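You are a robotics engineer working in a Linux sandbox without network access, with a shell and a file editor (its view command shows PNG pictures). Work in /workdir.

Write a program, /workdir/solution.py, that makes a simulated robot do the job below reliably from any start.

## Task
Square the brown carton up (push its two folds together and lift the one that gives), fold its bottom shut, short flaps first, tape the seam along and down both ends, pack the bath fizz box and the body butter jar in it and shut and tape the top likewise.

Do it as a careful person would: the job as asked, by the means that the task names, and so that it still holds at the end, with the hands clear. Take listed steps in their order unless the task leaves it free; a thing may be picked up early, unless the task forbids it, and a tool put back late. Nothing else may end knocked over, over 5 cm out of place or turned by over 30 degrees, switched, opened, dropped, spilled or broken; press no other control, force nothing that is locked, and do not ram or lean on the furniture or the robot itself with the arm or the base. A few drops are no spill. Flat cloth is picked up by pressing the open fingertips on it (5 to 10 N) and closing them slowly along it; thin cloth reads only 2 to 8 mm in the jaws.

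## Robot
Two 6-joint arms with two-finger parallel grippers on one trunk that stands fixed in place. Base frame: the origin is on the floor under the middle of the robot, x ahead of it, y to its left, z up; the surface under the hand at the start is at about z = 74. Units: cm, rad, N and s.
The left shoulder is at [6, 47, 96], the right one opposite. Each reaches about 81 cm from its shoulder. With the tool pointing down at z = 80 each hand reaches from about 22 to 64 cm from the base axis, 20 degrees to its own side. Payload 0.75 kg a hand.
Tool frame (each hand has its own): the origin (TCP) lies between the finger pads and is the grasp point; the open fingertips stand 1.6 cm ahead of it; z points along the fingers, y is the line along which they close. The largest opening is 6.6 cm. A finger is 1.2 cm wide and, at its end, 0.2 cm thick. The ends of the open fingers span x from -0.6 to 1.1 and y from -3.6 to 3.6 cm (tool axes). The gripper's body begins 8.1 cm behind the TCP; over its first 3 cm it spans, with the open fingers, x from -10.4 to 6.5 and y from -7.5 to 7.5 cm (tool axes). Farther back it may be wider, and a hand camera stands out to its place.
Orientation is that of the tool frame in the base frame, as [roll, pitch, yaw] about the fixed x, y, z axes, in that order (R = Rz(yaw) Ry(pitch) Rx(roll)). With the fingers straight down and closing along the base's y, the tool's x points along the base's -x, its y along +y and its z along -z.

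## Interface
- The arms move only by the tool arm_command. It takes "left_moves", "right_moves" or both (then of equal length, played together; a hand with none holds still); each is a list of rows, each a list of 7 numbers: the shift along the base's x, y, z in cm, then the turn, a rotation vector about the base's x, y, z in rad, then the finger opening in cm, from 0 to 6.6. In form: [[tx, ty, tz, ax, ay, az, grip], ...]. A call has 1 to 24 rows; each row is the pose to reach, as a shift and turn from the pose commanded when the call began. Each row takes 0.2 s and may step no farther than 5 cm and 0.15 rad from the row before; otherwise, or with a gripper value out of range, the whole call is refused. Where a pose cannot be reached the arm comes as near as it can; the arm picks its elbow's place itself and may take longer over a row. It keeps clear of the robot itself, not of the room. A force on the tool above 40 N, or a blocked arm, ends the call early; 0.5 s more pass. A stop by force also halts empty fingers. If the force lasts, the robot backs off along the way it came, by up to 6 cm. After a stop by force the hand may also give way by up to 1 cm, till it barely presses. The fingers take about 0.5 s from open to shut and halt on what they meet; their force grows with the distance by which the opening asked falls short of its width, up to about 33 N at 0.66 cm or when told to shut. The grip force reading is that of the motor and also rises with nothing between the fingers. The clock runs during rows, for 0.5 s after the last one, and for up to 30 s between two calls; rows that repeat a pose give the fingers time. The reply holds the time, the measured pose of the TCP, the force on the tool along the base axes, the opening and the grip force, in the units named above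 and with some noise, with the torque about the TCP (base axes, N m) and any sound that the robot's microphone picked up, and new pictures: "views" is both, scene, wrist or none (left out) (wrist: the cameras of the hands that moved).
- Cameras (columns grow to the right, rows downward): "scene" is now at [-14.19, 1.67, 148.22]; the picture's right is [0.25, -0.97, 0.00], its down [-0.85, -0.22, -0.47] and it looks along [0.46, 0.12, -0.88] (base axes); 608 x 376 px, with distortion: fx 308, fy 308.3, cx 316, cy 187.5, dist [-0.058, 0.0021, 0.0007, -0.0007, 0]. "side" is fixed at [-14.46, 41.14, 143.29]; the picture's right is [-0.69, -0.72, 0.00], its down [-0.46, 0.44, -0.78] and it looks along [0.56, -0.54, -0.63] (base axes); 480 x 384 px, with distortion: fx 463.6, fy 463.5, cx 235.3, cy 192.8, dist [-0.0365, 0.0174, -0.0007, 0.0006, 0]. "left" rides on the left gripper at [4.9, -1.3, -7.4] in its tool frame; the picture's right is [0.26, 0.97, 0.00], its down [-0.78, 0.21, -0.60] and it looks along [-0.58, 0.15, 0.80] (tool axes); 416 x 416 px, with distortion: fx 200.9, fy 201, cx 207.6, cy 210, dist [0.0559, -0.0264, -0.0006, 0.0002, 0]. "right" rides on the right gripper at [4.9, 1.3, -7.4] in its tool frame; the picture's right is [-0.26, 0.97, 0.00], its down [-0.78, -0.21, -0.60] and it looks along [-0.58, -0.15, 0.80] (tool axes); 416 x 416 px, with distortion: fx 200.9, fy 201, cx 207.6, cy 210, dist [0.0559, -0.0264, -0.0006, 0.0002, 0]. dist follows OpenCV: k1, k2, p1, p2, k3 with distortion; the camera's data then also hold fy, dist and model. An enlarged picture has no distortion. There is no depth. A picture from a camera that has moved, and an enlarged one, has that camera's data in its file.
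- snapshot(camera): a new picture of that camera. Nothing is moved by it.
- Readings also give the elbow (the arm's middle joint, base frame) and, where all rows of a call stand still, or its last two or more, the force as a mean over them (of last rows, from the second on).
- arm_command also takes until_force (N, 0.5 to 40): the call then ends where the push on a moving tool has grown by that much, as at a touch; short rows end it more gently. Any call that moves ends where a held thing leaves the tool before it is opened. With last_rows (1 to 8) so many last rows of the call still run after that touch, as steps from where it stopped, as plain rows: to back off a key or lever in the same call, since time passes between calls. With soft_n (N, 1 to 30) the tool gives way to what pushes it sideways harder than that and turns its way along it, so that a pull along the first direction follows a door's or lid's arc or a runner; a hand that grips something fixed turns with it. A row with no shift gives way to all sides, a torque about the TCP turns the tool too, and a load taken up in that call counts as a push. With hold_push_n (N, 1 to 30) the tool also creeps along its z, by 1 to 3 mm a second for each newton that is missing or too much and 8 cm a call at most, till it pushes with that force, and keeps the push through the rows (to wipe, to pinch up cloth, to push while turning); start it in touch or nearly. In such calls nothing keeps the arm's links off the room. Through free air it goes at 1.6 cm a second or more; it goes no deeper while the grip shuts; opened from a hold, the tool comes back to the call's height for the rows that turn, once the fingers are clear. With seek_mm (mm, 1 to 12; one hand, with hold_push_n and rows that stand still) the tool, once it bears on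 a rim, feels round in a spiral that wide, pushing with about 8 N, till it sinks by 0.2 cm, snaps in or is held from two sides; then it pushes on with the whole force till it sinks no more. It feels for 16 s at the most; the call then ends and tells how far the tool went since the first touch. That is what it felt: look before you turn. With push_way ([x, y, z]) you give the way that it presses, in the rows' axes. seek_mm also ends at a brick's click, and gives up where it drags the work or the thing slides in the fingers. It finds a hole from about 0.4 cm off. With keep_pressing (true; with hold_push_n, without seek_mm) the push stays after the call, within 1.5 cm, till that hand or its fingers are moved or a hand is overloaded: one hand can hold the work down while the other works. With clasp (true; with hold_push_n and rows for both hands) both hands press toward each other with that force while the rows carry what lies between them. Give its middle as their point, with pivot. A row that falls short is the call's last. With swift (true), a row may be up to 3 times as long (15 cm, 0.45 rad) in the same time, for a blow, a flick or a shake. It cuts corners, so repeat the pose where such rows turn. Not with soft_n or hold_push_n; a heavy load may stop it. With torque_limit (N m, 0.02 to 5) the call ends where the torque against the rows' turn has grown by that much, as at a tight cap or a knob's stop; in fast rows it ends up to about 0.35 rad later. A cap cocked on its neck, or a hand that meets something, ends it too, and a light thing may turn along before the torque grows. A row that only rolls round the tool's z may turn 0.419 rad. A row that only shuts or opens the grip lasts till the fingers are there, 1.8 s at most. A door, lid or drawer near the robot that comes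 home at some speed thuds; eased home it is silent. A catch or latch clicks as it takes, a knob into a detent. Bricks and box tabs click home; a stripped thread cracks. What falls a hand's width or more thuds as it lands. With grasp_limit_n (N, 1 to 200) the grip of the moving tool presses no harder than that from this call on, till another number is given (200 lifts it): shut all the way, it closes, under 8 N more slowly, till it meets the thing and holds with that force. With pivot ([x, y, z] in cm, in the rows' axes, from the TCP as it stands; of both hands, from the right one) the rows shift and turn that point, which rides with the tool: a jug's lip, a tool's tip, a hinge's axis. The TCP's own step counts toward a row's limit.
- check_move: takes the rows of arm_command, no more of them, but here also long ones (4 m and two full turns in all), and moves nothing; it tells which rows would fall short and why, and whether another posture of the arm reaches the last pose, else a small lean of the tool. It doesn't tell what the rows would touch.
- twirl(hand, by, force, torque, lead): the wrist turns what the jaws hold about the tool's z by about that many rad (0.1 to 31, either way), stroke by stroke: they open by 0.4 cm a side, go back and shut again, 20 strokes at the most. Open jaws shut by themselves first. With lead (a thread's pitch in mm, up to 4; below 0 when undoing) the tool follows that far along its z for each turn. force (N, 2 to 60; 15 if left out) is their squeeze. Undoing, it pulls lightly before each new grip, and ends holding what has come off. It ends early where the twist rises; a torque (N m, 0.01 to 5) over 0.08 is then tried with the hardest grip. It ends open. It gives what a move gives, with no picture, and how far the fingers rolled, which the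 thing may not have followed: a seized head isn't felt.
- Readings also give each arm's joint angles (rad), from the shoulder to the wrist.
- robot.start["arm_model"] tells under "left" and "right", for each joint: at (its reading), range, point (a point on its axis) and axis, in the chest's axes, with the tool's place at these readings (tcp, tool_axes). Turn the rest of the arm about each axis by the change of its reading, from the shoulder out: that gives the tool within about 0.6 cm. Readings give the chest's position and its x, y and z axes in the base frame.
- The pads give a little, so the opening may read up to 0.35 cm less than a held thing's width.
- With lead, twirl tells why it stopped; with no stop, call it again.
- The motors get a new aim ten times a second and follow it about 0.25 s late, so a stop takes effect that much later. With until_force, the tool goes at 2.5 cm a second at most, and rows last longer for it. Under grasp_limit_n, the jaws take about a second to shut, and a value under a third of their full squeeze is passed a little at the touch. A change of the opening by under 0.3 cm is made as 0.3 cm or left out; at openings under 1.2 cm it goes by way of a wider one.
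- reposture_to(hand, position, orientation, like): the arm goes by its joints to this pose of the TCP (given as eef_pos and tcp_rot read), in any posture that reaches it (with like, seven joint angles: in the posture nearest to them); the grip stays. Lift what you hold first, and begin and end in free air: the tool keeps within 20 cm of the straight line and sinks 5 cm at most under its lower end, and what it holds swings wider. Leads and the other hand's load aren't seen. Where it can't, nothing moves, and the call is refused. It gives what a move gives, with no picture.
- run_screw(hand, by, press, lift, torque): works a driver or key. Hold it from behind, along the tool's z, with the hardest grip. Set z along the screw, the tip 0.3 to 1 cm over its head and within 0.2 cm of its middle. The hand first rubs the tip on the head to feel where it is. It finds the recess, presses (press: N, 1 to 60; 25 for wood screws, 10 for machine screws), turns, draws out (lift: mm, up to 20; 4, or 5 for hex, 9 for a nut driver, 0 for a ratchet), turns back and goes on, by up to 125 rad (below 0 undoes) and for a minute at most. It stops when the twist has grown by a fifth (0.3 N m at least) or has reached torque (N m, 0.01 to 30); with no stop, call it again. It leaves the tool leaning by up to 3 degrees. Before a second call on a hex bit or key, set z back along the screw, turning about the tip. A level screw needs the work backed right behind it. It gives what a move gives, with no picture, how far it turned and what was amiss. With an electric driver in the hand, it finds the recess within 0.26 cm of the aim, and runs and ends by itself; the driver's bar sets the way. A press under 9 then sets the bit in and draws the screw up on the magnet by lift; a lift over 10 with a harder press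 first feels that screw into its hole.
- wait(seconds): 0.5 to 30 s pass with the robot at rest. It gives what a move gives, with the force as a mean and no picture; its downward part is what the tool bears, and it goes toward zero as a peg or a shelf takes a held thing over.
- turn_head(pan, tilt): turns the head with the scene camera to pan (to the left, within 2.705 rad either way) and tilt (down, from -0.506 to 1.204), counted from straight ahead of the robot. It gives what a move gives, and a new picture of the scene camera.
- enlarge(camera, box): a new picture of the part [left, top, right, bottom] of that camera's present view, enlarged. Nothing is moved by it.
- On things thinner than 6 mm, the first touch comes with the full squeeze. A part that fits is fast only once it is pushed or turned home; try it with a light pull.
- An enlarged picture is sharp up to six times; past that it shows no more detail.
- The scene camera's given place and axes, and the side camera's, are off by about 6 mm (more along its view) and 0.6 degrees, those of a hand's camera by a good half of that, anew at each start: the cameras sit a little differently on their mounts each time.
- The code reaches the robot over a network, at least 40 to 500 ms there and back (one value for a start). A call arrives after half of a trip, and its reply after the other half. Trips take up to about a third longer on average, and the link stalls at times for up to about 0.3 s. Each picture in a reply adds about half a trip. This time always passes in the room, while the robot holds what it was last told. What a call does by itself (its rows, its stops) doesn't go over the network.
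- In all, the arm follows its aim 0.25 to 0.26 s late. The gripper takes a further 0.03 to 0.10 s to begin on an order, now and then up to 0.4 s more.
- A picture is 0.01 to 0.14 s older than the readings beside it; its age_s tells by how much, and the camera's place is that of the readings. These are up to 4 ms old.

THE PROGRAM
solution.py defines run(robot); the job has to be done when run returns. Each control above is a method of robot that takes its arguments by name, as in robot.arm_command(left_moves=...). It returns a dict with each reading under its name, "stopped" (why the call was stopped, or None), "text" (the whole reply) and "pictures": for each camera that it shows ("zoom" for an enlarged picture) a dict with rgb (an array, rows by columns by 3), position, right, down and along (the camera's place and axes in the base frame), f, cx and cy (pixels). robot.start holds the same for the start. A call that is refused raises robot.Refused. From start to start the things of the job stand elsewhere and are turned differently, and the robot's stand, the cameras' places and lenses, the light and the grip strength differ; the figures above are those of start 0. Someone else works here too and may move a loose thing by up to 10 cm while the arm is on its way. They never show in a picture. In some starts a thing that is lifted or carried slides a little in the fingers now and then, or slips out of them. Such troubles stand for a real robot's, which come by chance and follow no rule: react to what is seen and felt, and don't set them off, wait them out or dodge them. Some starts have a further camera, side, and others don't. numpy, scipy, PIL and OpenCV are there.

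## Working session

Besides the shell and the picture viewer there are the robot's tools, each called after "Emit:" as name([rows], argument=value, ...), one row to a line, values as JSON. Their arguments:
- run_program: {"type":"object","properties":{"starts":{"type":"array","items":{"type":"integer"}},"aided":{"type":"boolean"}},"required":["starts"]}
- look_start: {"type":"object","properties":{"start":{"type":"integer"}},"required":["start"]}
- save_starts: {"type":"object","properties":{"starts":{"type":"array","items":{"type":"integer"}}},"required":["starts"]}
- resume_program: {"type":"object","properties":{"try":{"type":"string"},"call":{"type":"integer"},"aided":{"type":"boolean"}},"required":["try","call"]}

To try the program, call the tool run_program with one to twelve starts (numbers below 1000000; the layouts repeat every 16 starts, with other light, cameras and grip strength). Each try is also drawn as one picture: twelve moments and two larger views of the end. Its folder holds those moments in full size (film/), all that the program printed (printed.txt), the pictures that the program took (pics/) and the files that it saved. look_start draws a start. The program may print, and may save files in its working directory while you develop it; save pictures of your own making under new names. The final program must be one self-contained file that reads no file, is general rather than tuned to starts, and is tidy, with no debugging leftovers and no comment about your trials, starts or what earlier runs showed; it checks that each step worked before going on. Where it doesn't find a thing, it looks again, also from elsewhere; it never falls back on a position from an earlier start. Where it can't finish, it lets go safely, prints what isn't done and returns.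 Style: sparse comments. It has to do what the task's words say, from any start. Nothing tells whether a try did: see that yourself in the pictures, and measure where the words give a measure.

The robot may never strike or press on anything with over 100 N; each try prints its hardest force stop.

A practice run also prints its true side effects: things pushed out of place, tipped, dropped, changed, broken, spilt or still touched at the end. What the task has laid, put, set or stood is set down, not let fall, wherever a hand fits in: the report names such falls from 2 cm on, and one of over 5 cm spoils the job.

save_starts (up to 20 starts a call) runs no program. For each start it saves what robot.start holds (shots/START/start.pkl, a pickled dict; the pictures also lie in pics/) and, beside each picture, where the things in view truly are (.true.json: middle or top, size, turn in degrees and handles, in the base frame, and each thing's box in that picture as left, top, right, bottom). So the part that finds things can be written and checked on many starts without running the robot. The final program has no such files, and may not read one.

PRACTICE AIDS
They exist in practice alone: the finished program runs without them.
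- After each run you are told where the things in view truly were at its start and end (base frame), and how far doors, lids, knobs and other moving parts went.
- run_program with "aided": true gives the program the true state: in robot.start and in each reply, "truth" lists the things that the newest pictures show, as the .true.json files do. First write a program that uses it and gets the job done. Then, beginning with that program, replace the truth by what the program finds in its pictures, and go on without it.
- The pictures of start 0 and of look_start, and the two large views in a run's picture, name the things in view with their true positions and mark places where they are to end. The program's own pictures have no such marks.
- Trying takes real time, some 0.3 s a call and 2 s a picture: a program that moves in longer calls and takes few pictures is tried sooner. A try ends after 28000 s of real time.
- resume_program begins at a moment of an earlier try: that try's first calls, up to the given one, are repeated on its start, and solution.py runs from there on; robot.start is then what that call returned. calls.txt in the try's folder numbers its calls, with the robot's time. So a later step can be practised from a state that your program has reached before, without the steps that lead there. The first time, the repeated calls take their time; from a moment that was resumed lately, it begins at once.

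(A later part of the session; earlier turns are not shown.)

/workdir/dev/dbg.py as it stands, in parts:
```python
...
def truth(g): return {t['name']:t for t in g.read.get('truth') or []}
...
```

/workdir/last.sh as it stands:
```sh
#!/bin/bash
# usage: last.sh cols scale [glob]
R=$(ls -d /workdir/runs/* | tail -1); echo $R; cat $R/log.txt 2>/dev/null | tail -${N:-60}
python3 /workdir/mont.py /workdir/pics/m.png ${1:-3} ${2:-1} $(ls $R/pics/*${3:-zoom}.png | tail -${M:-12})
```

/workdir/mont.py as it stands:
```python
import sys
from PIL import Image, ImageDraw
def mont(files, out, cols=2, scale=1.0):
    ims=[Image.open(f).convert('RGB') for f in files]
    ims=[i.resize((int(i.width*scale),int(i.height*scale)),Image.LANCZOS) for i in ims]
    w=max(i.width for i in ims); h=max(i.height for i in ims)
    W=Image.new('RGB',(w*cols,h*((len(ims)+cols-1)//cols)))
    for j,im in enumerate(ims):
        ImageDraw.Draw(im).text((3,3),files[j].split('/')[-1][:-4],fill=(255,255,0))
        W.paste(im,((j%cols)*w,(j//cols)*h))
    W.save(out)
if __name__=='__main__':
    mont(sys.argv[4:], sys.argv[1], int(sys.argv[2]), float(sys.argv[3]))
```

Emit:
run_program(starts=[12], aided=true)

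```text
start 12: the program ran to its end; ended at 96 s after 78 calls; force stops 3, the hardest at 43 N; side effects: none; picture: runs/009_start12/film.png
truly, at the start (base frame, cm): brown carton middle [34.7, -2.0, 74.2], turned -87.0 degrees; bath fizz box middle [46.5, 24.6, 77.4], turned -86.0 degrees; brown carton inside top [31.0, -2.2, 81.8], turned -87.0 degrees; body butter jar middle [37.4, 24.4, 77.6], turned -89.0 degrees; order board middle [41.7, 24.5, 74.4], turned -89.0 degrees; brown carton left bottom flap middle [26.9, 0.6, 74.8], turned to 0.0 degrees (shut 90.0, open 0.0); brown carton front bottom flap middle [26.6, -2.4, 74.2], turned to 0.0 degrees (shut 90.0, open 0.0); brown carton left wall middle [34.6, 1.0, 74.8], turned to 2.0 degrees (shut 90.0, open 0.0); brown carton back bottom flap middle [27.4, -17.4, 75.1], turned to 0.0 degrees (shut 90.0, open 0.0); brown carton back wall middle [35.6, -16.9, 75.1], turned to 178.0 degrees (shut 90.0, open 0.0); brown carton left top flap middle [42.3, 1.5, 74.8], turned to 0.0 degrees (shut 90.0, open 0.0); brown carton front top flap middle [42.9, -1.5, 74.2], turned to 0.0 degrees (shut 90.0, open 0.0); brown carton back top flap middle [43.7, -16.5, 75.1], turned to 0.0 degrees (shut 90.0, open 0.0)
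truly, at the end (base frame, cm): brown carton middle [35.4, -1.8, 74.2], turned -87.0 degrees; bath fizz box middle [46.5, 24.6, 77.4], turned -86.0 degrees; brown carton inside top [31.7, -2.0, 81.8], turned -87.0 degrees; body butter jar middle [37.4, 24.4, 77.6], turned -89.0 degrees; brown carton left wall middle [35.3, 1.2, 74.8], turned to 2.0 degrees (shut 90.0, open 0.0); brown carton left bottom flap middle [27.5, 0.8, 74.8], turned to 0.0 degrees (shut 90.0, open 0.0); brown carton right bottom flap middle [28.6, -20.2, 74.4], turned to -0.0 degrees (shut 90.0, open 0.0); brown carton left top flap middle [43.0, 1.6, 74.8], turned to 0.0 degrees (shut 90.0, open 0.0); brown carton back wall middle [36.2, -16.8, 75.1], turned to 178.0 degrees (shut 90.0, open 0.0); red tape gun middle [41.0, -43.0, 76.9], turned 10.0 degrees; brown carton front bottom flap middle [27.3, -2.2, 74.2], turned to 0.0 degrees (shut 90.0, open 0.0); brown carton back bottom flap middle [28.1, -17.2, 75.1], turned to 0.0 degrees (shut 90.0, open 0.0); order board middle [41.7, 24.5, 74.4], turned -89.0 degrees; brown carton front top flap middle [43.5, -1.4, 74.2], turned to 0.0 degrees (shut 90.0, open 0.0); brown carton back top flap middle [44.3, -16.3, 75.1], turned to 0.0 degrees (shut 90.0, open 0.0); carton leaflet middle [73.2, -5.2, 87.3], turned -96.0 degrees
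truly, parts that move: brown carton left bottom flap turns from 90 (shut) to 0 (open) degrees: 0 at the start, 0 to 0 on the way, 0 at the end; brown carton front bottom flap turns from 90 (shut) to 0 (open) degrees: 0 at the start, 0 to 0 on the way, 0 at the end; brown carton left wall turns from 90 (shut) to 0 (open) degrees: 2 at the start, 2 to 2 on the way, 2 at the end; brown carton back bottom flap turns from 90 (shut) to 0 (open) degrees: 0 at the start, 0 to 0 on the way, 0 at the end; brown carton back wall turns from 90 (shut) to 0 (open) degrees: 178 at the start, 178 to 178 on the way, 178 at the end; brown carton left top flap turns from 90 (shut) to 0 (open) degrees: 0 at the start, 0 to 0 on the way, 0 at the end; brown carton front top flap turns from 90 (shut) to 0 (open) degrees: 0 at the start, 0 to 0 on the way, 0 at the end; brown carton back top flap turns from 90 (shut) to 0 (open) degrees: 0 at the start, 0 to 0 on the way, 0 at the end
```

```bash
cd /workdir; ./last.sh; R=$(ls -d runs/* | tail -1); python3 mont.py pics/m.png 3 0.9 $(ls $R/pics/*.png | grep -v 000_ | grep -v scene)
```

```text
/workdir/runs/009_start12
look t=8 C=34.7,-2.0,74.2 y-87 t0 lw=2 | l 30.2,10.2,76.5 e=0.1,-0.1,0.0 F=-6,10,2 re=-0.1,0.5,0.2 o=6.59 
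above 22 0 t=16 C=34.7,-2.0,74.2 y-87 t0 lw=2 | l 33.9,10.8,76.0 e=-0.1,-0.2,-0.0 F=2,0,2 re=0.0,-0.2,-0.2 o=0.0 | r 36.1,-30.1,75.7 e=-0.0,-0.1,-0.3 F=8,4,-3 re=-0.3,-0.1,0.3 o=0.0 
table 73.7 t=20 C=34.7,-2.0,74.2 y-87 t0 lw=2 | l 33.8,10.6,74.4 e=-0.2,-0.4,0.7 F=-15,19,22 
table 73.3 t=25 C=34.7,-2.0,74.2 y-87 t0 lw=2 | r 36.1,-30.1,73.9 e=-0.1,-0.1,0.6 F=-8,-4,24 
near t=27 C=34.7,-2.0,74.2 y-87 t0 lw=2 | l 33.9,9.1,74.5 e=-0.2,-0.2,-0.0 F=-8,9,4 | r 36.1,-28.3,74.0 e=-0.0,-0.1,-0.0 F=-10,-6,3 
push2 t=30 C=34.8,-1.8,74.2 y-87 t0 lw=2 | l 34.1,8.5,74.4 e=-0.1,0.1,-0.1 F=-9,15,8 | r 36.1,-27.9,74.0 e=0.1,-0.5,-0.1 F=-8,-11,3 
push3 t=31 C=34.9,-1.8,74.2 y-87 t0 lw=2 | l 34.2,8.5,74.4 e=0.0,0.5,-0.1 F=-12,23,12 | r 36.2,-28.0,74.0 e=0.2,-1.0,-0.1 F=-10,-19,7 
push4 t=32 C=34.9,-1.8,74.2 y-87 t0 lw=2 | l 34.2,8.5,74.4 e=0.0,0.9,-0.1 F=-15,30,16 | r 36.2,-28.0,73.9 e=0.2,-1.5,-0.1 F=-10,-24,11 
push5 t=33 C=34.9,-1.9,74.2 y-87 t0 lw=2 | l 34.5,8.5,74.4 e=0.0,0.0,0.0 F=5,-4,0 | r 36.2,-28.1,74.0 e=0.0,0.0,0.0 F=-0,-1,4  STOP
above 22 22 t=38 C=34.9,-1.9,74.2 y-87 t0 lw=2 | l 34.4,10.8,76.1 e=0.3,-0.2,0.1 F=-8,8,4 re=-0.1,-0.3,-0.0 o=0.0 | r 36.4,-29.9,76.0 e=0.3,0.1,0.0 F=-10,-3,3 re=-0.2,0.1,-0.2 o=0.0 
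table 74.1 t=41 C=34.9,-1.9,74.2 y-87 t0 lw=2 | l 34.5,10.7,74.5 e=0.5,-0.3,0.4 F=-6,6,5 
table 73.7 t=45 C=34.9,-1.9,74.2 y-87 t0 lw=2 | r 36.6,-29.7,74.3 e=0.5,0.3,0.6 F=-12,-9,18 
near t=47 C=34.9,-1.9,74.2 y-87 t0 lw=2 | l 34.4,9.0,74.9 e=0.3,-0.3,0.3 F=-8,8,4 | r 36.7,-28.0,74.7 e=0.6,0.3,0.3 F=-8,-4,5 
push2 t=49 C=34.9,-1.8,74.2 y-87 t0 lw=2 | l 34.4,8.3,74.8 e=0.2,-0.1,0.2 F=-9,11,5 | r 36.5,-27.2,74.7 e=0.4,0.2,0.2 F=-8,-6,5 
push3 t=50 C=34.9,-1.8,74.2 y-87 t0 lw=2 | l 34.5,8.1,74.8 e=0.3,0.2,0.2 F=-9,16,9 | r 36.6,-27.2,74.7 e=0.6,-0.2,0.2 F=-8,-9,6 
push4 t=51 C=35.0,-1.8,74.2 y-87 t0 lw=2 | l 34.6,8.1,74.8 e=0.4,0.6,0.2 F=-14,25,15 | r 36.9,-27.2,74.6 e=0.9,-0.7,0.2 F=-8,-16,9 
push5 t=53 C=35.0,-1.9,74.2 y-87 t0 lw=2 | l 34.7,8.1,74.8 e=0.0,0.0,0.0 F=2,-1,4 | r 37.0,-27.3,74.6 e=0.0,0.0,0.0 F=2,-2,3  STOP
above 13 13 t=58 C=35.1,-1.9,74.2 y-87 t0 lw=2 | l 34.0,10.9,76.0 e=0.0,-0.1,0.0 F=4,-3,1 re=-0.2,0.1,-0.1 o=0.0 | r 36.3,-30.1,76.1 e=0.1,-0.1,0.1 F=10,5,-6 re=-0.2,-0.4,-0.2 o=0.0 
table 73.7 t=62 C=35.1,-1.9,74.2 y-87 t0 lw=2 | l 33.9,11.0,74.3 e=-0.1,0.1,0.6 F=-6,9,19 
table 73.7 t=66 C=35.1,-1.9,74.2 y-87 t0 lw=2 | r 36.2,-30.3,74.1 e=0.0,-0.3,0.4 F=-2,-1,10 
near t=68 C=35.1,-1.9,74.2 y-87 t0 lw=2 | l 34.0,9.2,74.4 e=-0.1,-0.1,0.0 F=-8,10,4 | r 36.4,-28.7,74.5 e=0.3,-0.5,0.2 F=-7,-4,5 
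push2 t=70 C=35.0,-2.1,74.2 y-87 t0 lw=2 | l 34.1,8.4,74.4 e=-0.0,-0.0,0.1 F=-8,11,4 | r 36.4,-27.8,74.4 e=0.4,-0.4,0.1 F=-8,-5,4 
push3 t=71 C=35.1,-2.1,74.2 y-87 t0 lw=2 | l 34.2,8.3,74.4 e=0.0,0.3,0.0 F=-10,16,5 | r 36.4,-27.7,74.4 e=0.3,-0.8,0.1 F=-10,-12,4 
push4 t=72 C=35.4,-2.1,74.2 y-86 t0 lw=2 | l 34.4,8.2,74.4 e=0.2,0.7,-0.0 F=-13,22,10 | r 36.3,-27.8,74.3 e=0.3,-1.3,0.0 F=-9,-20,6 
push5 t=74 C=35.5,-2.1,74.2 y-86 t0 lw=2 | l 34.4,8.2,74.4 e=0.2,1.1,-0.0 F=-16,29,15 | r 36.4,-27.8,74.2 e=0.4,-1.7,-0.1 F=-11,-23,8 
above 0 0 t=78 C=35.3,-2.1,74.2 y-87 t0 lw=2 | l 34.0,11.0,75.9 e=-0.0,0.0,-0.1 F=-2,2,3 re=-0.2,0.4,0.3 o=0.0 | r 36.3,-29.8,75.9 e=0.1,0.1,-0.1 F=-8,-5,4 re=0.3,-0.0,-0.1 o=0.0 
table 73.7 t=83 C=35.3,-2.1,74.2 y-87 t0 lw=2 | l 34.0,11.0,74.1 e=-0.0,0.0,0.4 F=-1,0,12 
table 73.3 t=88 C=35.3,-2.1,74.2 y-87 t0 lw=2 | r 36.4,-29.7,74.0 e=0.2,0.3,0.7 F=-8,-5,27 
near t=89 C=35.3,-2.1,74.2 y-87 t0 lw=2 | l 34.1,9.2,74.1 e=0.0,-0.0,-0.1 F=-9,13,6 | r 36.1,-28.2,74.1 e=0.1,0.0,-0.1 F=-9,-7,3 
push2 t=92 C=35.4,-1.8,74.2 y-87 t0 lw=2 | l 34.2,8.8,74.1 e=0.1,0.4,-0.1 F=-12,20,8 | r 36.2,-28.0,74.0 e=0.2,-0.6,-0.1 F=-11,-15,9 
push3 t=93 C=35.4,-1.8,74.2 y-87 t0 lw=2 | l 34.3,8.8,74.1 e=0.1,0.8,-0.1 F=-14,28,14 | r 36.2,-28.0,74.0 e=0.2,-1.0,-0.1 F=-10,-19,11 
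push4 t=94 C=35.4,-1.8,74.2 y-87 t0 lw=2 | l 34.3,8.8,74.1 e=0.0,0.0,0.0 F=5,-7,6 | r 36.2,-28.0,74.0 e=0.0,0.0,0.0 F=4,2,1  STOP
```

View /workdir/pics/m.png

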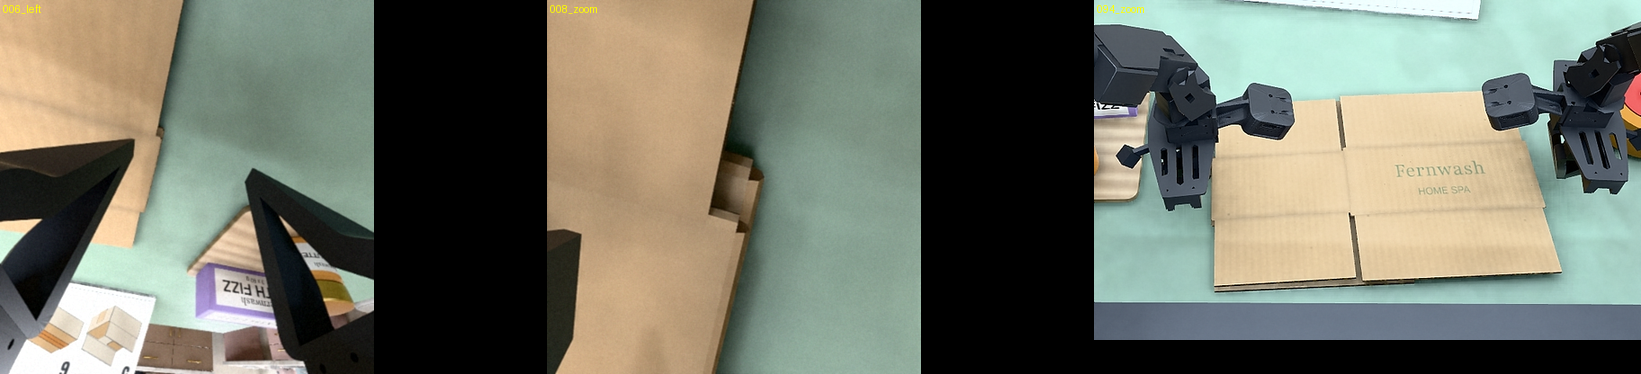

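```bash
cd /workdir; python3 -c "
from PIL import Image
a=Image.open('runs/009_start12/pics/008_zoom.png').crop((140,140,290,300)).resize((675,720),Image.LANCZOS)
b=Image.open('runs/008_start12/pics/044_right.png').crop((20,90,416,240)).resize((990,375),Image.LANCZOS)
c=Image.open('runs/008_start12/pics/043_left.png').crop((0,110,396,248)).resize((990,345),Image.LANCZOS)
W=Image.new('RGB',(1665,720)); W.paste(a,(0,0)); W.paste(b,(675,0)); W.paste(c,(675,375)); W.save('pics/m.png')"
python3 - <<'EOF'
import json
d=json.loads(open('/workdir/runs/009_start12/truth.jsonl').readlines()[-1])
for t in d['truth']:
    if 'carton ' in t['name']+' ' and 'leaflet' not in t['name']: print({k:v for k,v in t.items() if k not in('moves','shut_open')})
EOF
```

```text
{'name': 'brown carton', 'centre': [35.4, -1.8, 74.2], 'size': [21.0, 8.6, 0.4], 'yaw': -87.0, 'tilt': 0, 'foot_top_z': [74.0, 74.3]}
{'name': 'brown carton inside', 'top': [31.7, -2.0, 81.8], 'size': [19.8, 13.8], 'yaw': -87.0}
{'name': 'brown carton left wall', 'centre': [35.3, 1.2, 74.8], 'axis': [-1.0, -0.05, 0.0], 'pivot': [35.7, -6.3, 74.9], 'now': 2.0}
{'name': 'brown carton left bottom flap', 'centre': [27.5, 0.8, 74.8], 'handles': [[24.7, -1.7, 74.9]], 'axis': [0.05, -1.0, 0.04], 'pivot': [31.3, 1.0, 74.8], 'now': 0.0}
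{'name': 'brown carton back wall', 'centre': [36.2, -16.8, 75.1], 'axis': [-1.0, -0.05, 0.0], 'pivot': [36.7, -27.3, 74.9], 'now': 178.0}
{'name': 'brown carton left top flap', 'centre': [43.0, 1.6, 74.8], 'handles': [[46.0, 1.8, 74.8]], 'axis': [-0.05, 1.0, -0.04], 'pivot': [39.2, 1.4, 74.8], 'now': 0.0}
{'name': 'brown carton front bottom flap', 'centre': [27.3, -2.2, 74.2], 'handles': [[24.2, 1.0, 74.2]], 'axis': [-0.05, 1.0, 0.0], 'pivot': [31.1, -2.0, 74.2], 'now': 0.0}
{'name': 'brown carton back bottom flap', 'centre': [28.1, -17.2, 75.1], 'handles': [[25.3, -20.7, 75.1]], 'axis': [0.05, -1.0, 0.0], 'pivot': [31.9, -17.0, 75.1], 'now': 0.0}
{'name': 'brown carton front top flap', 'centre': [43.5, -1.4, 74.2], 'handles': [[46.5, -1.2, 74.2]], 'axis': [0.05, -1.0, 0.0], 'pivot': [39.7, -1.6, 74.2], 'now': 0.0}
{'name': 'brown carton back top flap', 'centre': [44.3, -16.3, 75.1], 'handles': [[47.3, -16.2, 75.1]], 'axis': [-0.05, 1.0, 0.0], 'pivot': [40.5, -16.5, 75.1], 'now': 0.0}
```

View /workdir/pics/m.png

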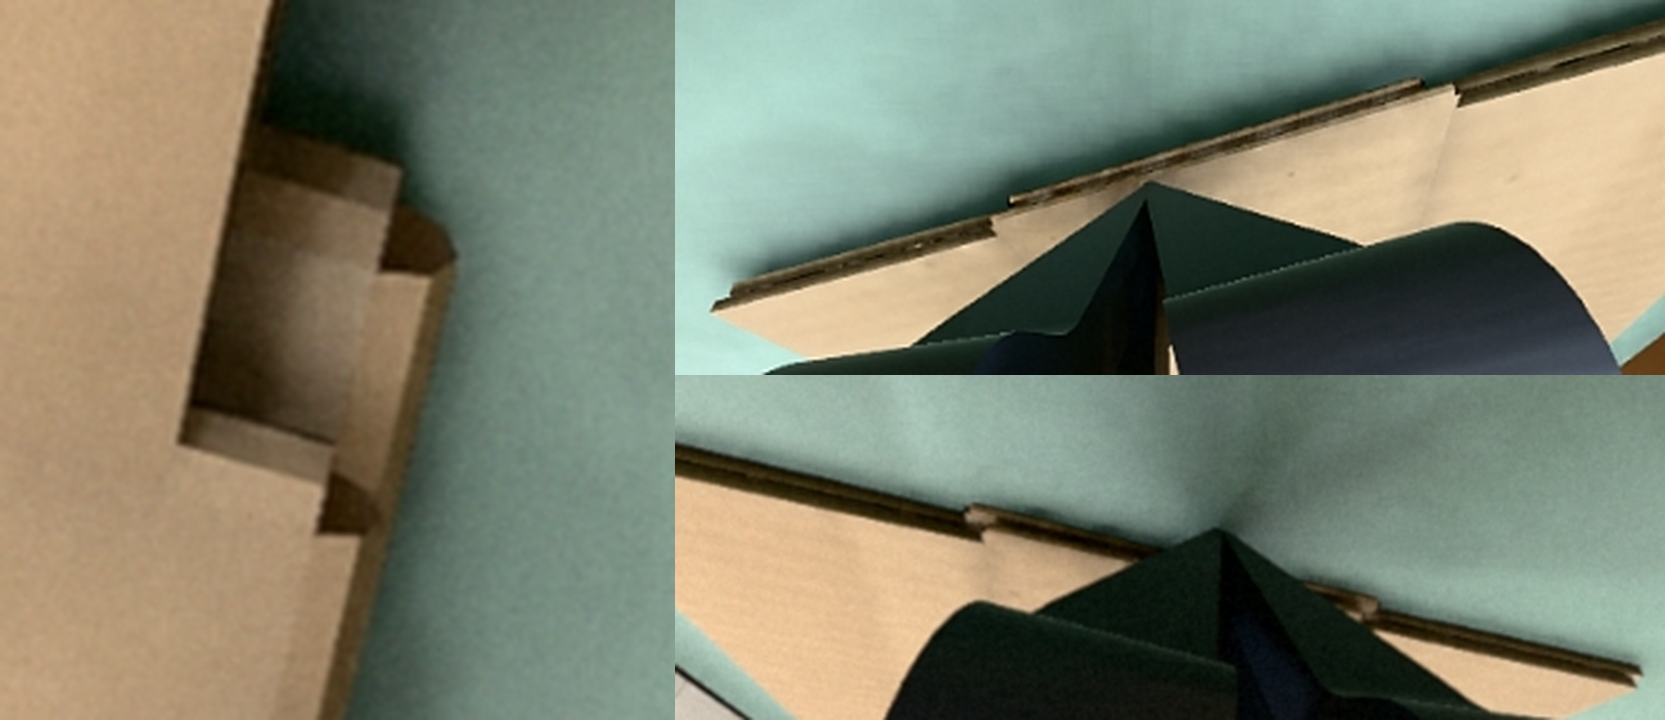

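```bash
cd /workdir && ls && ls dev runs && cat dev/core.py && cat dev/dbg.py && cat dev/e4.py && cat last.sh
```

```text
dev
last.sh
mont.py
pics
runs
shots
solution.py
start0
dev:
an.py
core.py
dbg.py
e1.py
e2.py
e3.py
e4.py
kin.py
lib0.py

runs:
002_start0
003_start0
004_start3
005_start3
006_start3
007_start12
007_start3
008_start12
009_start12
import cv2
import numpy as np
from scipy.spatial.transform import Rotation as Rot

HANDS = ('left', 'right')
X, Y, Z = np.eye(3)
TIP = 1.6


class Trouble(Exception):
    """A step that cannot be carried out."""


def vec(*v):
    return np.array(v, float)


def unit(v):
    v = np.asarray(v, float)
    return v / np.linalg.norm(v)


def expm(w):
    return cv2.Rodrigues(np.asarray(w, float))[0]


def logm(R):
    return Rot.from_matrix(R).as_rotvec()


def turn(axis, deg):
    return expm(unit(axis) * np.radians(deg))


def heading(deg):
    return turn(Z, deg) @ X


def frame(z, x=None, y=None):
    z = unit(z)
    if x is None:
        x = np.cross(y, z)
    x = unit(x - z * (x @ z))
    return np.column_stack([x, np.cross(z, x), z])


DOWN = frame(-Z, y=Y)


class Arm:
    """Kinematics of one arm, and the lag that friction gives its joints."""

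    def __init__(self, start, side):
        model = start['arm_model'][side]
        chest = vec(*start['chest position'])
        self.side = side
        self.used = [i for i, a in enumerate(model['axis']) if np.any(a)]
        self.q0 = np.array(model['at'])[self.used]
        self.limits = np.array(model['range'])[self.used]
        self.points = np.array(model['point'])[self.used] + chest
        self.axes = np.array([unit(model['axis'][i]) for i in self.used])
        self.tcp = vec(*model['tcp']) + chest
        self.R0 = Rot.from_matrix(np.array(model['tool_axes']).T).as_matrix()
        self.shoulder = self.points[1]
        self.grip = start[side + '_opening']
        self.trim = np.zeros(6)

    def fk(self, q):
        R, t, points, axes = np.eye(3), np.zeros(3), [], []
        for a, p, d in zip(self.axes, self.points, q - self.q0):
            points.append(R @ p + t)
            axes.append(R @ a)
            M = expm(a * d)
            t, R = t + R @ (p - M @ p), R @ M
        return R @ self.tcp + t, R @ self.R0, np.array(points), np.array(axes)

    def ik(self, p, R, q, margin=0.05):
        weight = vec(1, 1, 1, 20, 20, 20)
        for _ in range(40):
            P, Q, points, axes = self.fk(q)
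            e = np.r_[p - P, logm(R @ Q.T)] * weight
            if e @ e < 1e-5:
                break
            J = np.vstack([np.cross(axes, P - points).T, axes.T]) * weight[:, None]
            d = np.linalg.solve(J.T @ J + 0.05 * np.eye(6), J.T @ e)
            q = np.clip(q + d * min(1, 0.4 / np.abs(d).max()),
                        self.limits[:, 0] + margin, self.limits[:, 1] - margin)
        return q, np.sqrt(e @ e)

    def lag_band(self, q):
        reach = np.hypot(*(self.fk(q)[2][4] - self.shoulder)[:2])
        return vec(-4, 0, -4, -6, -6, -4) / 1e3, vec(4, 8 + 0.8 * reach, 17, 6, 7, 4) / 1e3


class Rig:
    """Cartesian moves of both arms, with their friction made up for."""

    def __init__(self, robot):
        self.robot = robot
        self.read = robot.start
        self.cams = dict(robot.start.get('pictures') or {})
        self.arm = {h: Arm(robot.start, h) for h in HANDS}
        for h in HANDS:
            self.sync(h)

    def pos(self, h):
        return vec(*self.read[h + '_eef_pos'])

    def rot(self, h):
        return Rot.from_euler('xyz', self.read[h + '_tcp_rot']).as_matrix()

    def tip(self, h):
        return self.pos(h) + TIP * self.rot(h)[:, 2]

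    def joints(self, h):
        return np.array(self.read[h + '_joint angles'])[self.arm[h].used]

    def force(self, h):
        return vec(*self.read[h + '_force'])

    def opening(self, h):
        return self.read[h + '_opening']

    def lag(self, h):
        return self.pos(h) - self.arm[h].p

    def take(self, reply):
        if 'left_eef_pos' in reply:
            self.read = reply
        self.cams.update(reply.get('pictures') or {})
        return reply

    def sync(self, h):
        a = self.arm[h]
        a.p, a.R, a.q = self.pos(h), self.rot(h), self.joints(h)
        a.sent, a.off = (a.p, a.R), -a.trim

    def repose(self, h, p=None, R=None, like=None):
        p = self.pos(h) if p is None else p
        R = self.rot(h) if R is None else R
        like = self.read[h + '_joint angles'] if like is None else np.insert(like, 2, 0).tolist()
        self.take(self.robot.reposture_to(hand=h, position=p.tolist(), like=like,
                                          orientation=Rot.from_matrix(R).as_euler('xyz').tolist()))
        self.sync(h)
        a = self.arm[h]
        a.sent = (p, R)
        a.off = a.q - a.ik(p, R, a.q, 0)[0] - a.trim

    def plan(self, paths, speed, spin):
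        """Rows of (aim, joints, lag, pose to send, grip) for each hand."""
        rows = {h: [] for h in paths}
        last = {h: (self.arm[h].p, self.arm[h].R, self.arm[h].grip) for h in paths}
        state = {h: (self.arm[h].q, self.arm[h].off) for h in paths}
        for step in zip(*paths.values()):
            aim = {h: tuple(old if new is None else new for new, old in zip(s, last[h]))
                   for h, s in zip(paths, step)}
            swing = {h: logm(aim[h][1] @ last[h][1].T) for h in paths}
            n = max(max(np.linalg.norm(aim[h][0] - last[h][0]) / speed,
                        np.linalg.norm(swing[h]) / spin) for h in paths)
            n = max(1, int(np.ceil(n / 0.2 - 1e-6)))
            for h in paths:
                a, (p0, R0, _), (q, off) = self.arm[h], last[h], state[h]
                for k in range(1, n + 1):
                    p, R = p0 + (aim[h][0] - p0) * k / n, expm(swing[h] * k / n) @ R0
                    new, miss = a.ik(p, R, q)
                    if miss > 0.3:
                        raise Trouble(f'the {h} hand cannot reach {np.round(p)}')
                    low, high = a.lag_band(new)
                    off = np.clip(off - 6 * (new - q), np.minimum(low, off), np.maximum(high, off))
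                    q = new
                    rows[h].append(((p, R), q, off, a.fk(q - off - a.trim)[:2], aim[h][2]))
                state[h] = (q, off)
            last = aim
        return rows

    def move(self, paths, speed=14.0, spin=0.55, **options):
        """Follows lists of (position, orientation, grip), None for 'as it is'. False if stopped."""
        rows = self.plan(paths, min(speed, 20), min(spin, 0.65))
        sent = {h: self.arm[h].sent for h in rows}
        ready = []
        for step in zip(*rows.values()):
            step = dict(zip(rows, step))
            swing = {h: logm(r[3][1] @ sent[h][1].T) for h, r in step.items()}
            n = int(max(max(np.linalg.norm(r[3][0] - sent[h][0]) / 4.9, np.linalg.norm(swing[h]) / 0.148)
                        for h, r in step.items())) + 1
            for k in range(1, n + 1):
                ready.append({h: (*r[:3], (sent[h][0] + (r[3][0] - sent[h][0]) * k / n,
                                           expm(swing[h] * k / n) @ sent[h][1]), r[4])
                              for h, r in step.items()})
            sent = {h: r[3] for h, r in step.items()}
        for i in range(0, len(ready), 24):
            part = ready[i:i + 24]
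            moves = {h + '_moves': [[*(r[h][3][0] - self.arm[h].sent[0]).tolist(),
                                     *logm(r[h][3][1] @ self.arm[h].sent[1].T).tolist(),
                                     float(np.clip(r[h][4], 0, 6.6))] for r in part] for h in rows}
            reply = self.take(self.robot.arm_command(**moves, **options))
            for h, r in part[-1].items():
                a = self.arm[h]
                (a.p, a.R), a.q, a.off, a.sent, a.grip = r
            short = [h for h in rows if any(k.startswith(h + ' hand out of reach') for k in reply)]
            if reply['stopped'] or short:
                for h in rows if reply['stopped'] else short:
                    self.sync(h)
                return False
        return True

    def go(self, h, p=None, R=None, grip=None, **options):
        return self.move({h: [(p, R, grip)]}, **options)

    def shift(self, h, d, **options):
        return self.go(h, self.arm[h].p + d, **options)

    def settle(self, *hands):
        """In free air: takes up what the hands are still off their aims."""
        for h in hands:
            a = self.arm[h]
            now = self.joints(h)
            low, high = a.lag_band(now)
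            edge = (a.off <= low + 1e-4) | (a.off >= high - 1e-4)
            a.trim = np.clip(a.trim + (now - a.q) * edge, -0.03, 0.03)
            a.off = a.off + (now - a.q) * ~edge
            a.q = now
        self.move({h: [(None, None, None)] for h in hands})


def project(cam, points):
    d = np.asarray(points, float) - cam['position']
    depth = d @ cam['along']
    x, y = d @ cam['right'] / depth, d @ cam['down'] / depth
    if 'dist' in cam:
        k1, k2, p1, p2, k3 = cam['dist']
        r2 = x * x + y * y
        s = 1 + k1 * r2 + k2 * r2 ** 2 + k3 * r2 ** 3
        x, y = (x * s + 2 * p1 * x * y + p2 * (r2 + 2 * x * x),
                y * s + p1 * (r2 + 2 * y * y) + 2 * p2 * x * y)
    return np.stack([cam['cx'] + cam['f'] * x, cam['cy'] + cam.get('fy', cam['f']) * y], -1)

import json, pickle, os
from PIL import Image
np.set_printoptions(precision=2, suppress=True, linewidth=160)
def log(*a):
    with open('log.txt','a') as f: print(*a, file=f)
def truth(g): return {t['name']:t for t in g.read.get('truth') or []}
def fmt(v,d=1): return ','.join(f'{x:.{d}f}' for x in v)
def state(g, tag='', hands=HANDS, rot=False):
    T = truth(g); out = f"{tag} t={g.read['clock']:.0f} "
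    c = T.get('brown carton')
    if c: out += f"C={fmt(c['centre'])} y{c['yaw']:.0f} t{c['tilt']} "
    for n in sorted(T):
        t = T[n]
        if 'now' in t and (abs(t['now'])>0.5 and 'flap' in n or 'left wall' in n or 'right wall' in n and 'brown carton left wall' not in T): out += ''.join(w[0] for w in n.split()[2:])+f"={t['now']:.0f} "
    for h in hands:
        out += f"| {h[0]} {fmt(g.tip(h))} e={fmt(g.lag(h))} F={fmt(g.force(h),0)} "
        if rot: out += f"re={fmt(np.degrees(logm(g.rot(h)@g.arm[h].R.T)))} o={g.opening(h)} "
    log(out+(' STOP' if g.read['stopped'] else '')+''.join(' SHORT '+str(v)[:110] for k,v in g.read.items() if 'out of reach' in k))
    with open('truth.jsonl','a') as fo: fo.write(json.dumps({'tag':tag,'t':g.read['clock'],'truth':g.read.get('truth'),'aim':{h:[g.arm[h].p.tolist(),g.arm[h].R.tolist()] for h in HANDS},'r':{k:v for k,v in g.read.items() if k not in('pictures','truth','arm_model')}})+'\n')
def snap(g,cam): return g.take(g.robot.snapshot(camera=cam))['pictures'][cam]
def zoom(g,cam,P,half):
    c = g.cams[cam]; H,W = c['rgb'].shape[:2]
    u,v = project(c,P); hw = half*c['f']/np.linalg.norm(np.asarray(P)-c['position']); hh = hw*H/W
    box = [int(max(0,u-hw)),int(max(0,v-hh)),int(min(W,u+hw)),int(min(H,v+hh))]
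    try: return g.take(g.robot.enlarge(camera=cam,box=box))['pictures']['zoom']
    except g.robot.Refused as e: log('refused',e)
def head(g,pan,tilt): return g.take(g.robot.turn_head(pan=pan,tilt=tilt))
def tp(P,R,grip=None): return (np.asarray(P,float)-TIP*R[:,2],R,grip)
def run(robot):
    g = Rig(robot)
    for h in HANDS: g.repose(h)
    head(g,0.0,0.85)
    c = vec(*truth(g)['brown carton']['centre']); yaw=truth(g)['brown carton']['yaw']
    Q = turn(Z,yaw+90); W = lambda *v: vec(c[0],c[1],0)+Q@vec(*v)
    def RL(t): return Q@frame(turn(X,-t)@-Z, x=Y)
    def RR(t): return Q@frame(turn(X,t)@-Z, x=-Y)
    R = Q@turn(Y,-10)@DOWN
    g.move({'left':[tp(W(-4,12.5,86),R,6.6),tp(W(-4,12.5,76.5),R,6.6)]}); g.settle('left'); state(g,'look',['left'],True)
    snap(g,'left'); zoom(g,'left',W(-4.3,10.5,74.5),2)
    g.shift('left',8*Z); snap(g,'scene')
    for tl,tr in ((22,0),(22,22),(13,13),(0,0)):
        L,R = RL(tl),RR(tr)
        g.move({'left':[tp(W(0,13,82),L,0),tp(W(0,13,76),L,0)],'right':[tp(W(0,-28,82),R,0),tp(W(0,-28,76),R,0)]})
        g.settle(*HANDS); state(g,f'above {tl} {tr}',rot=True)
        zt={}
        for h,y,Rr in (('left',13,L),('right',-28,R)):
            g.move({h:[tp(W(0,y,74.8),Rr)]},speed=3)
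            for z in np.arange(74.5,72.9,-0.4):
                g.move({h:[tp(W(0,y,z),Rr)]},speed=3)
                if g.lag(h)[2]>0.35: break
            zt[h]=g.tip(h)[2]; state(g,f'table {z:.1f}',[h])
        zl,zr = zt['left']+0.1, zt['right']+0.15
        g.move({'left':[tp(W(0,13,zl+.3),L),tp(W(0,11.3,zl),L)],'right':[tp(W(0,-28,zr+.3),R),tp(W(0,-26.3,zr),R)]},speed=3); state(g,'near')
        for k in range(1,6):
            ok=g.move({'left':[tp(W(0,11.3-0.45*k,zl),L)],'right':[tp(W(0,-26.3+0.45*k,zr),R)]},speed=2)
            if k>1: state(g,f'push{k}')
            if not ok or truth(g)['brown carton left wall']['now']>4 or min(g.force('left')[1],-g.force('right')[1])>27: break
        if truth(g)['brown carton left wall']['now']>4: break
        g.move({'left':[tp(W(0,13,75),L)],'right':[tp(W(0,-28,75),R)]},speed=4)
    zoom(g,'scene',W(0,-7,78),30)
#!/bin/bash
# usage: last.sh cols scale [glob]
R=$(ls -d /workdir/runs/* | tail -1); echo $R; cat $R/log.txt 2>/dev/null | tail -${N:-60}
python3 /workdir/mont.py /workdir/pics/m.png ${1:-3} ${2:-1} $(ls $R/pics/*${3:-zoom}.png | tail -${M:-12})
```

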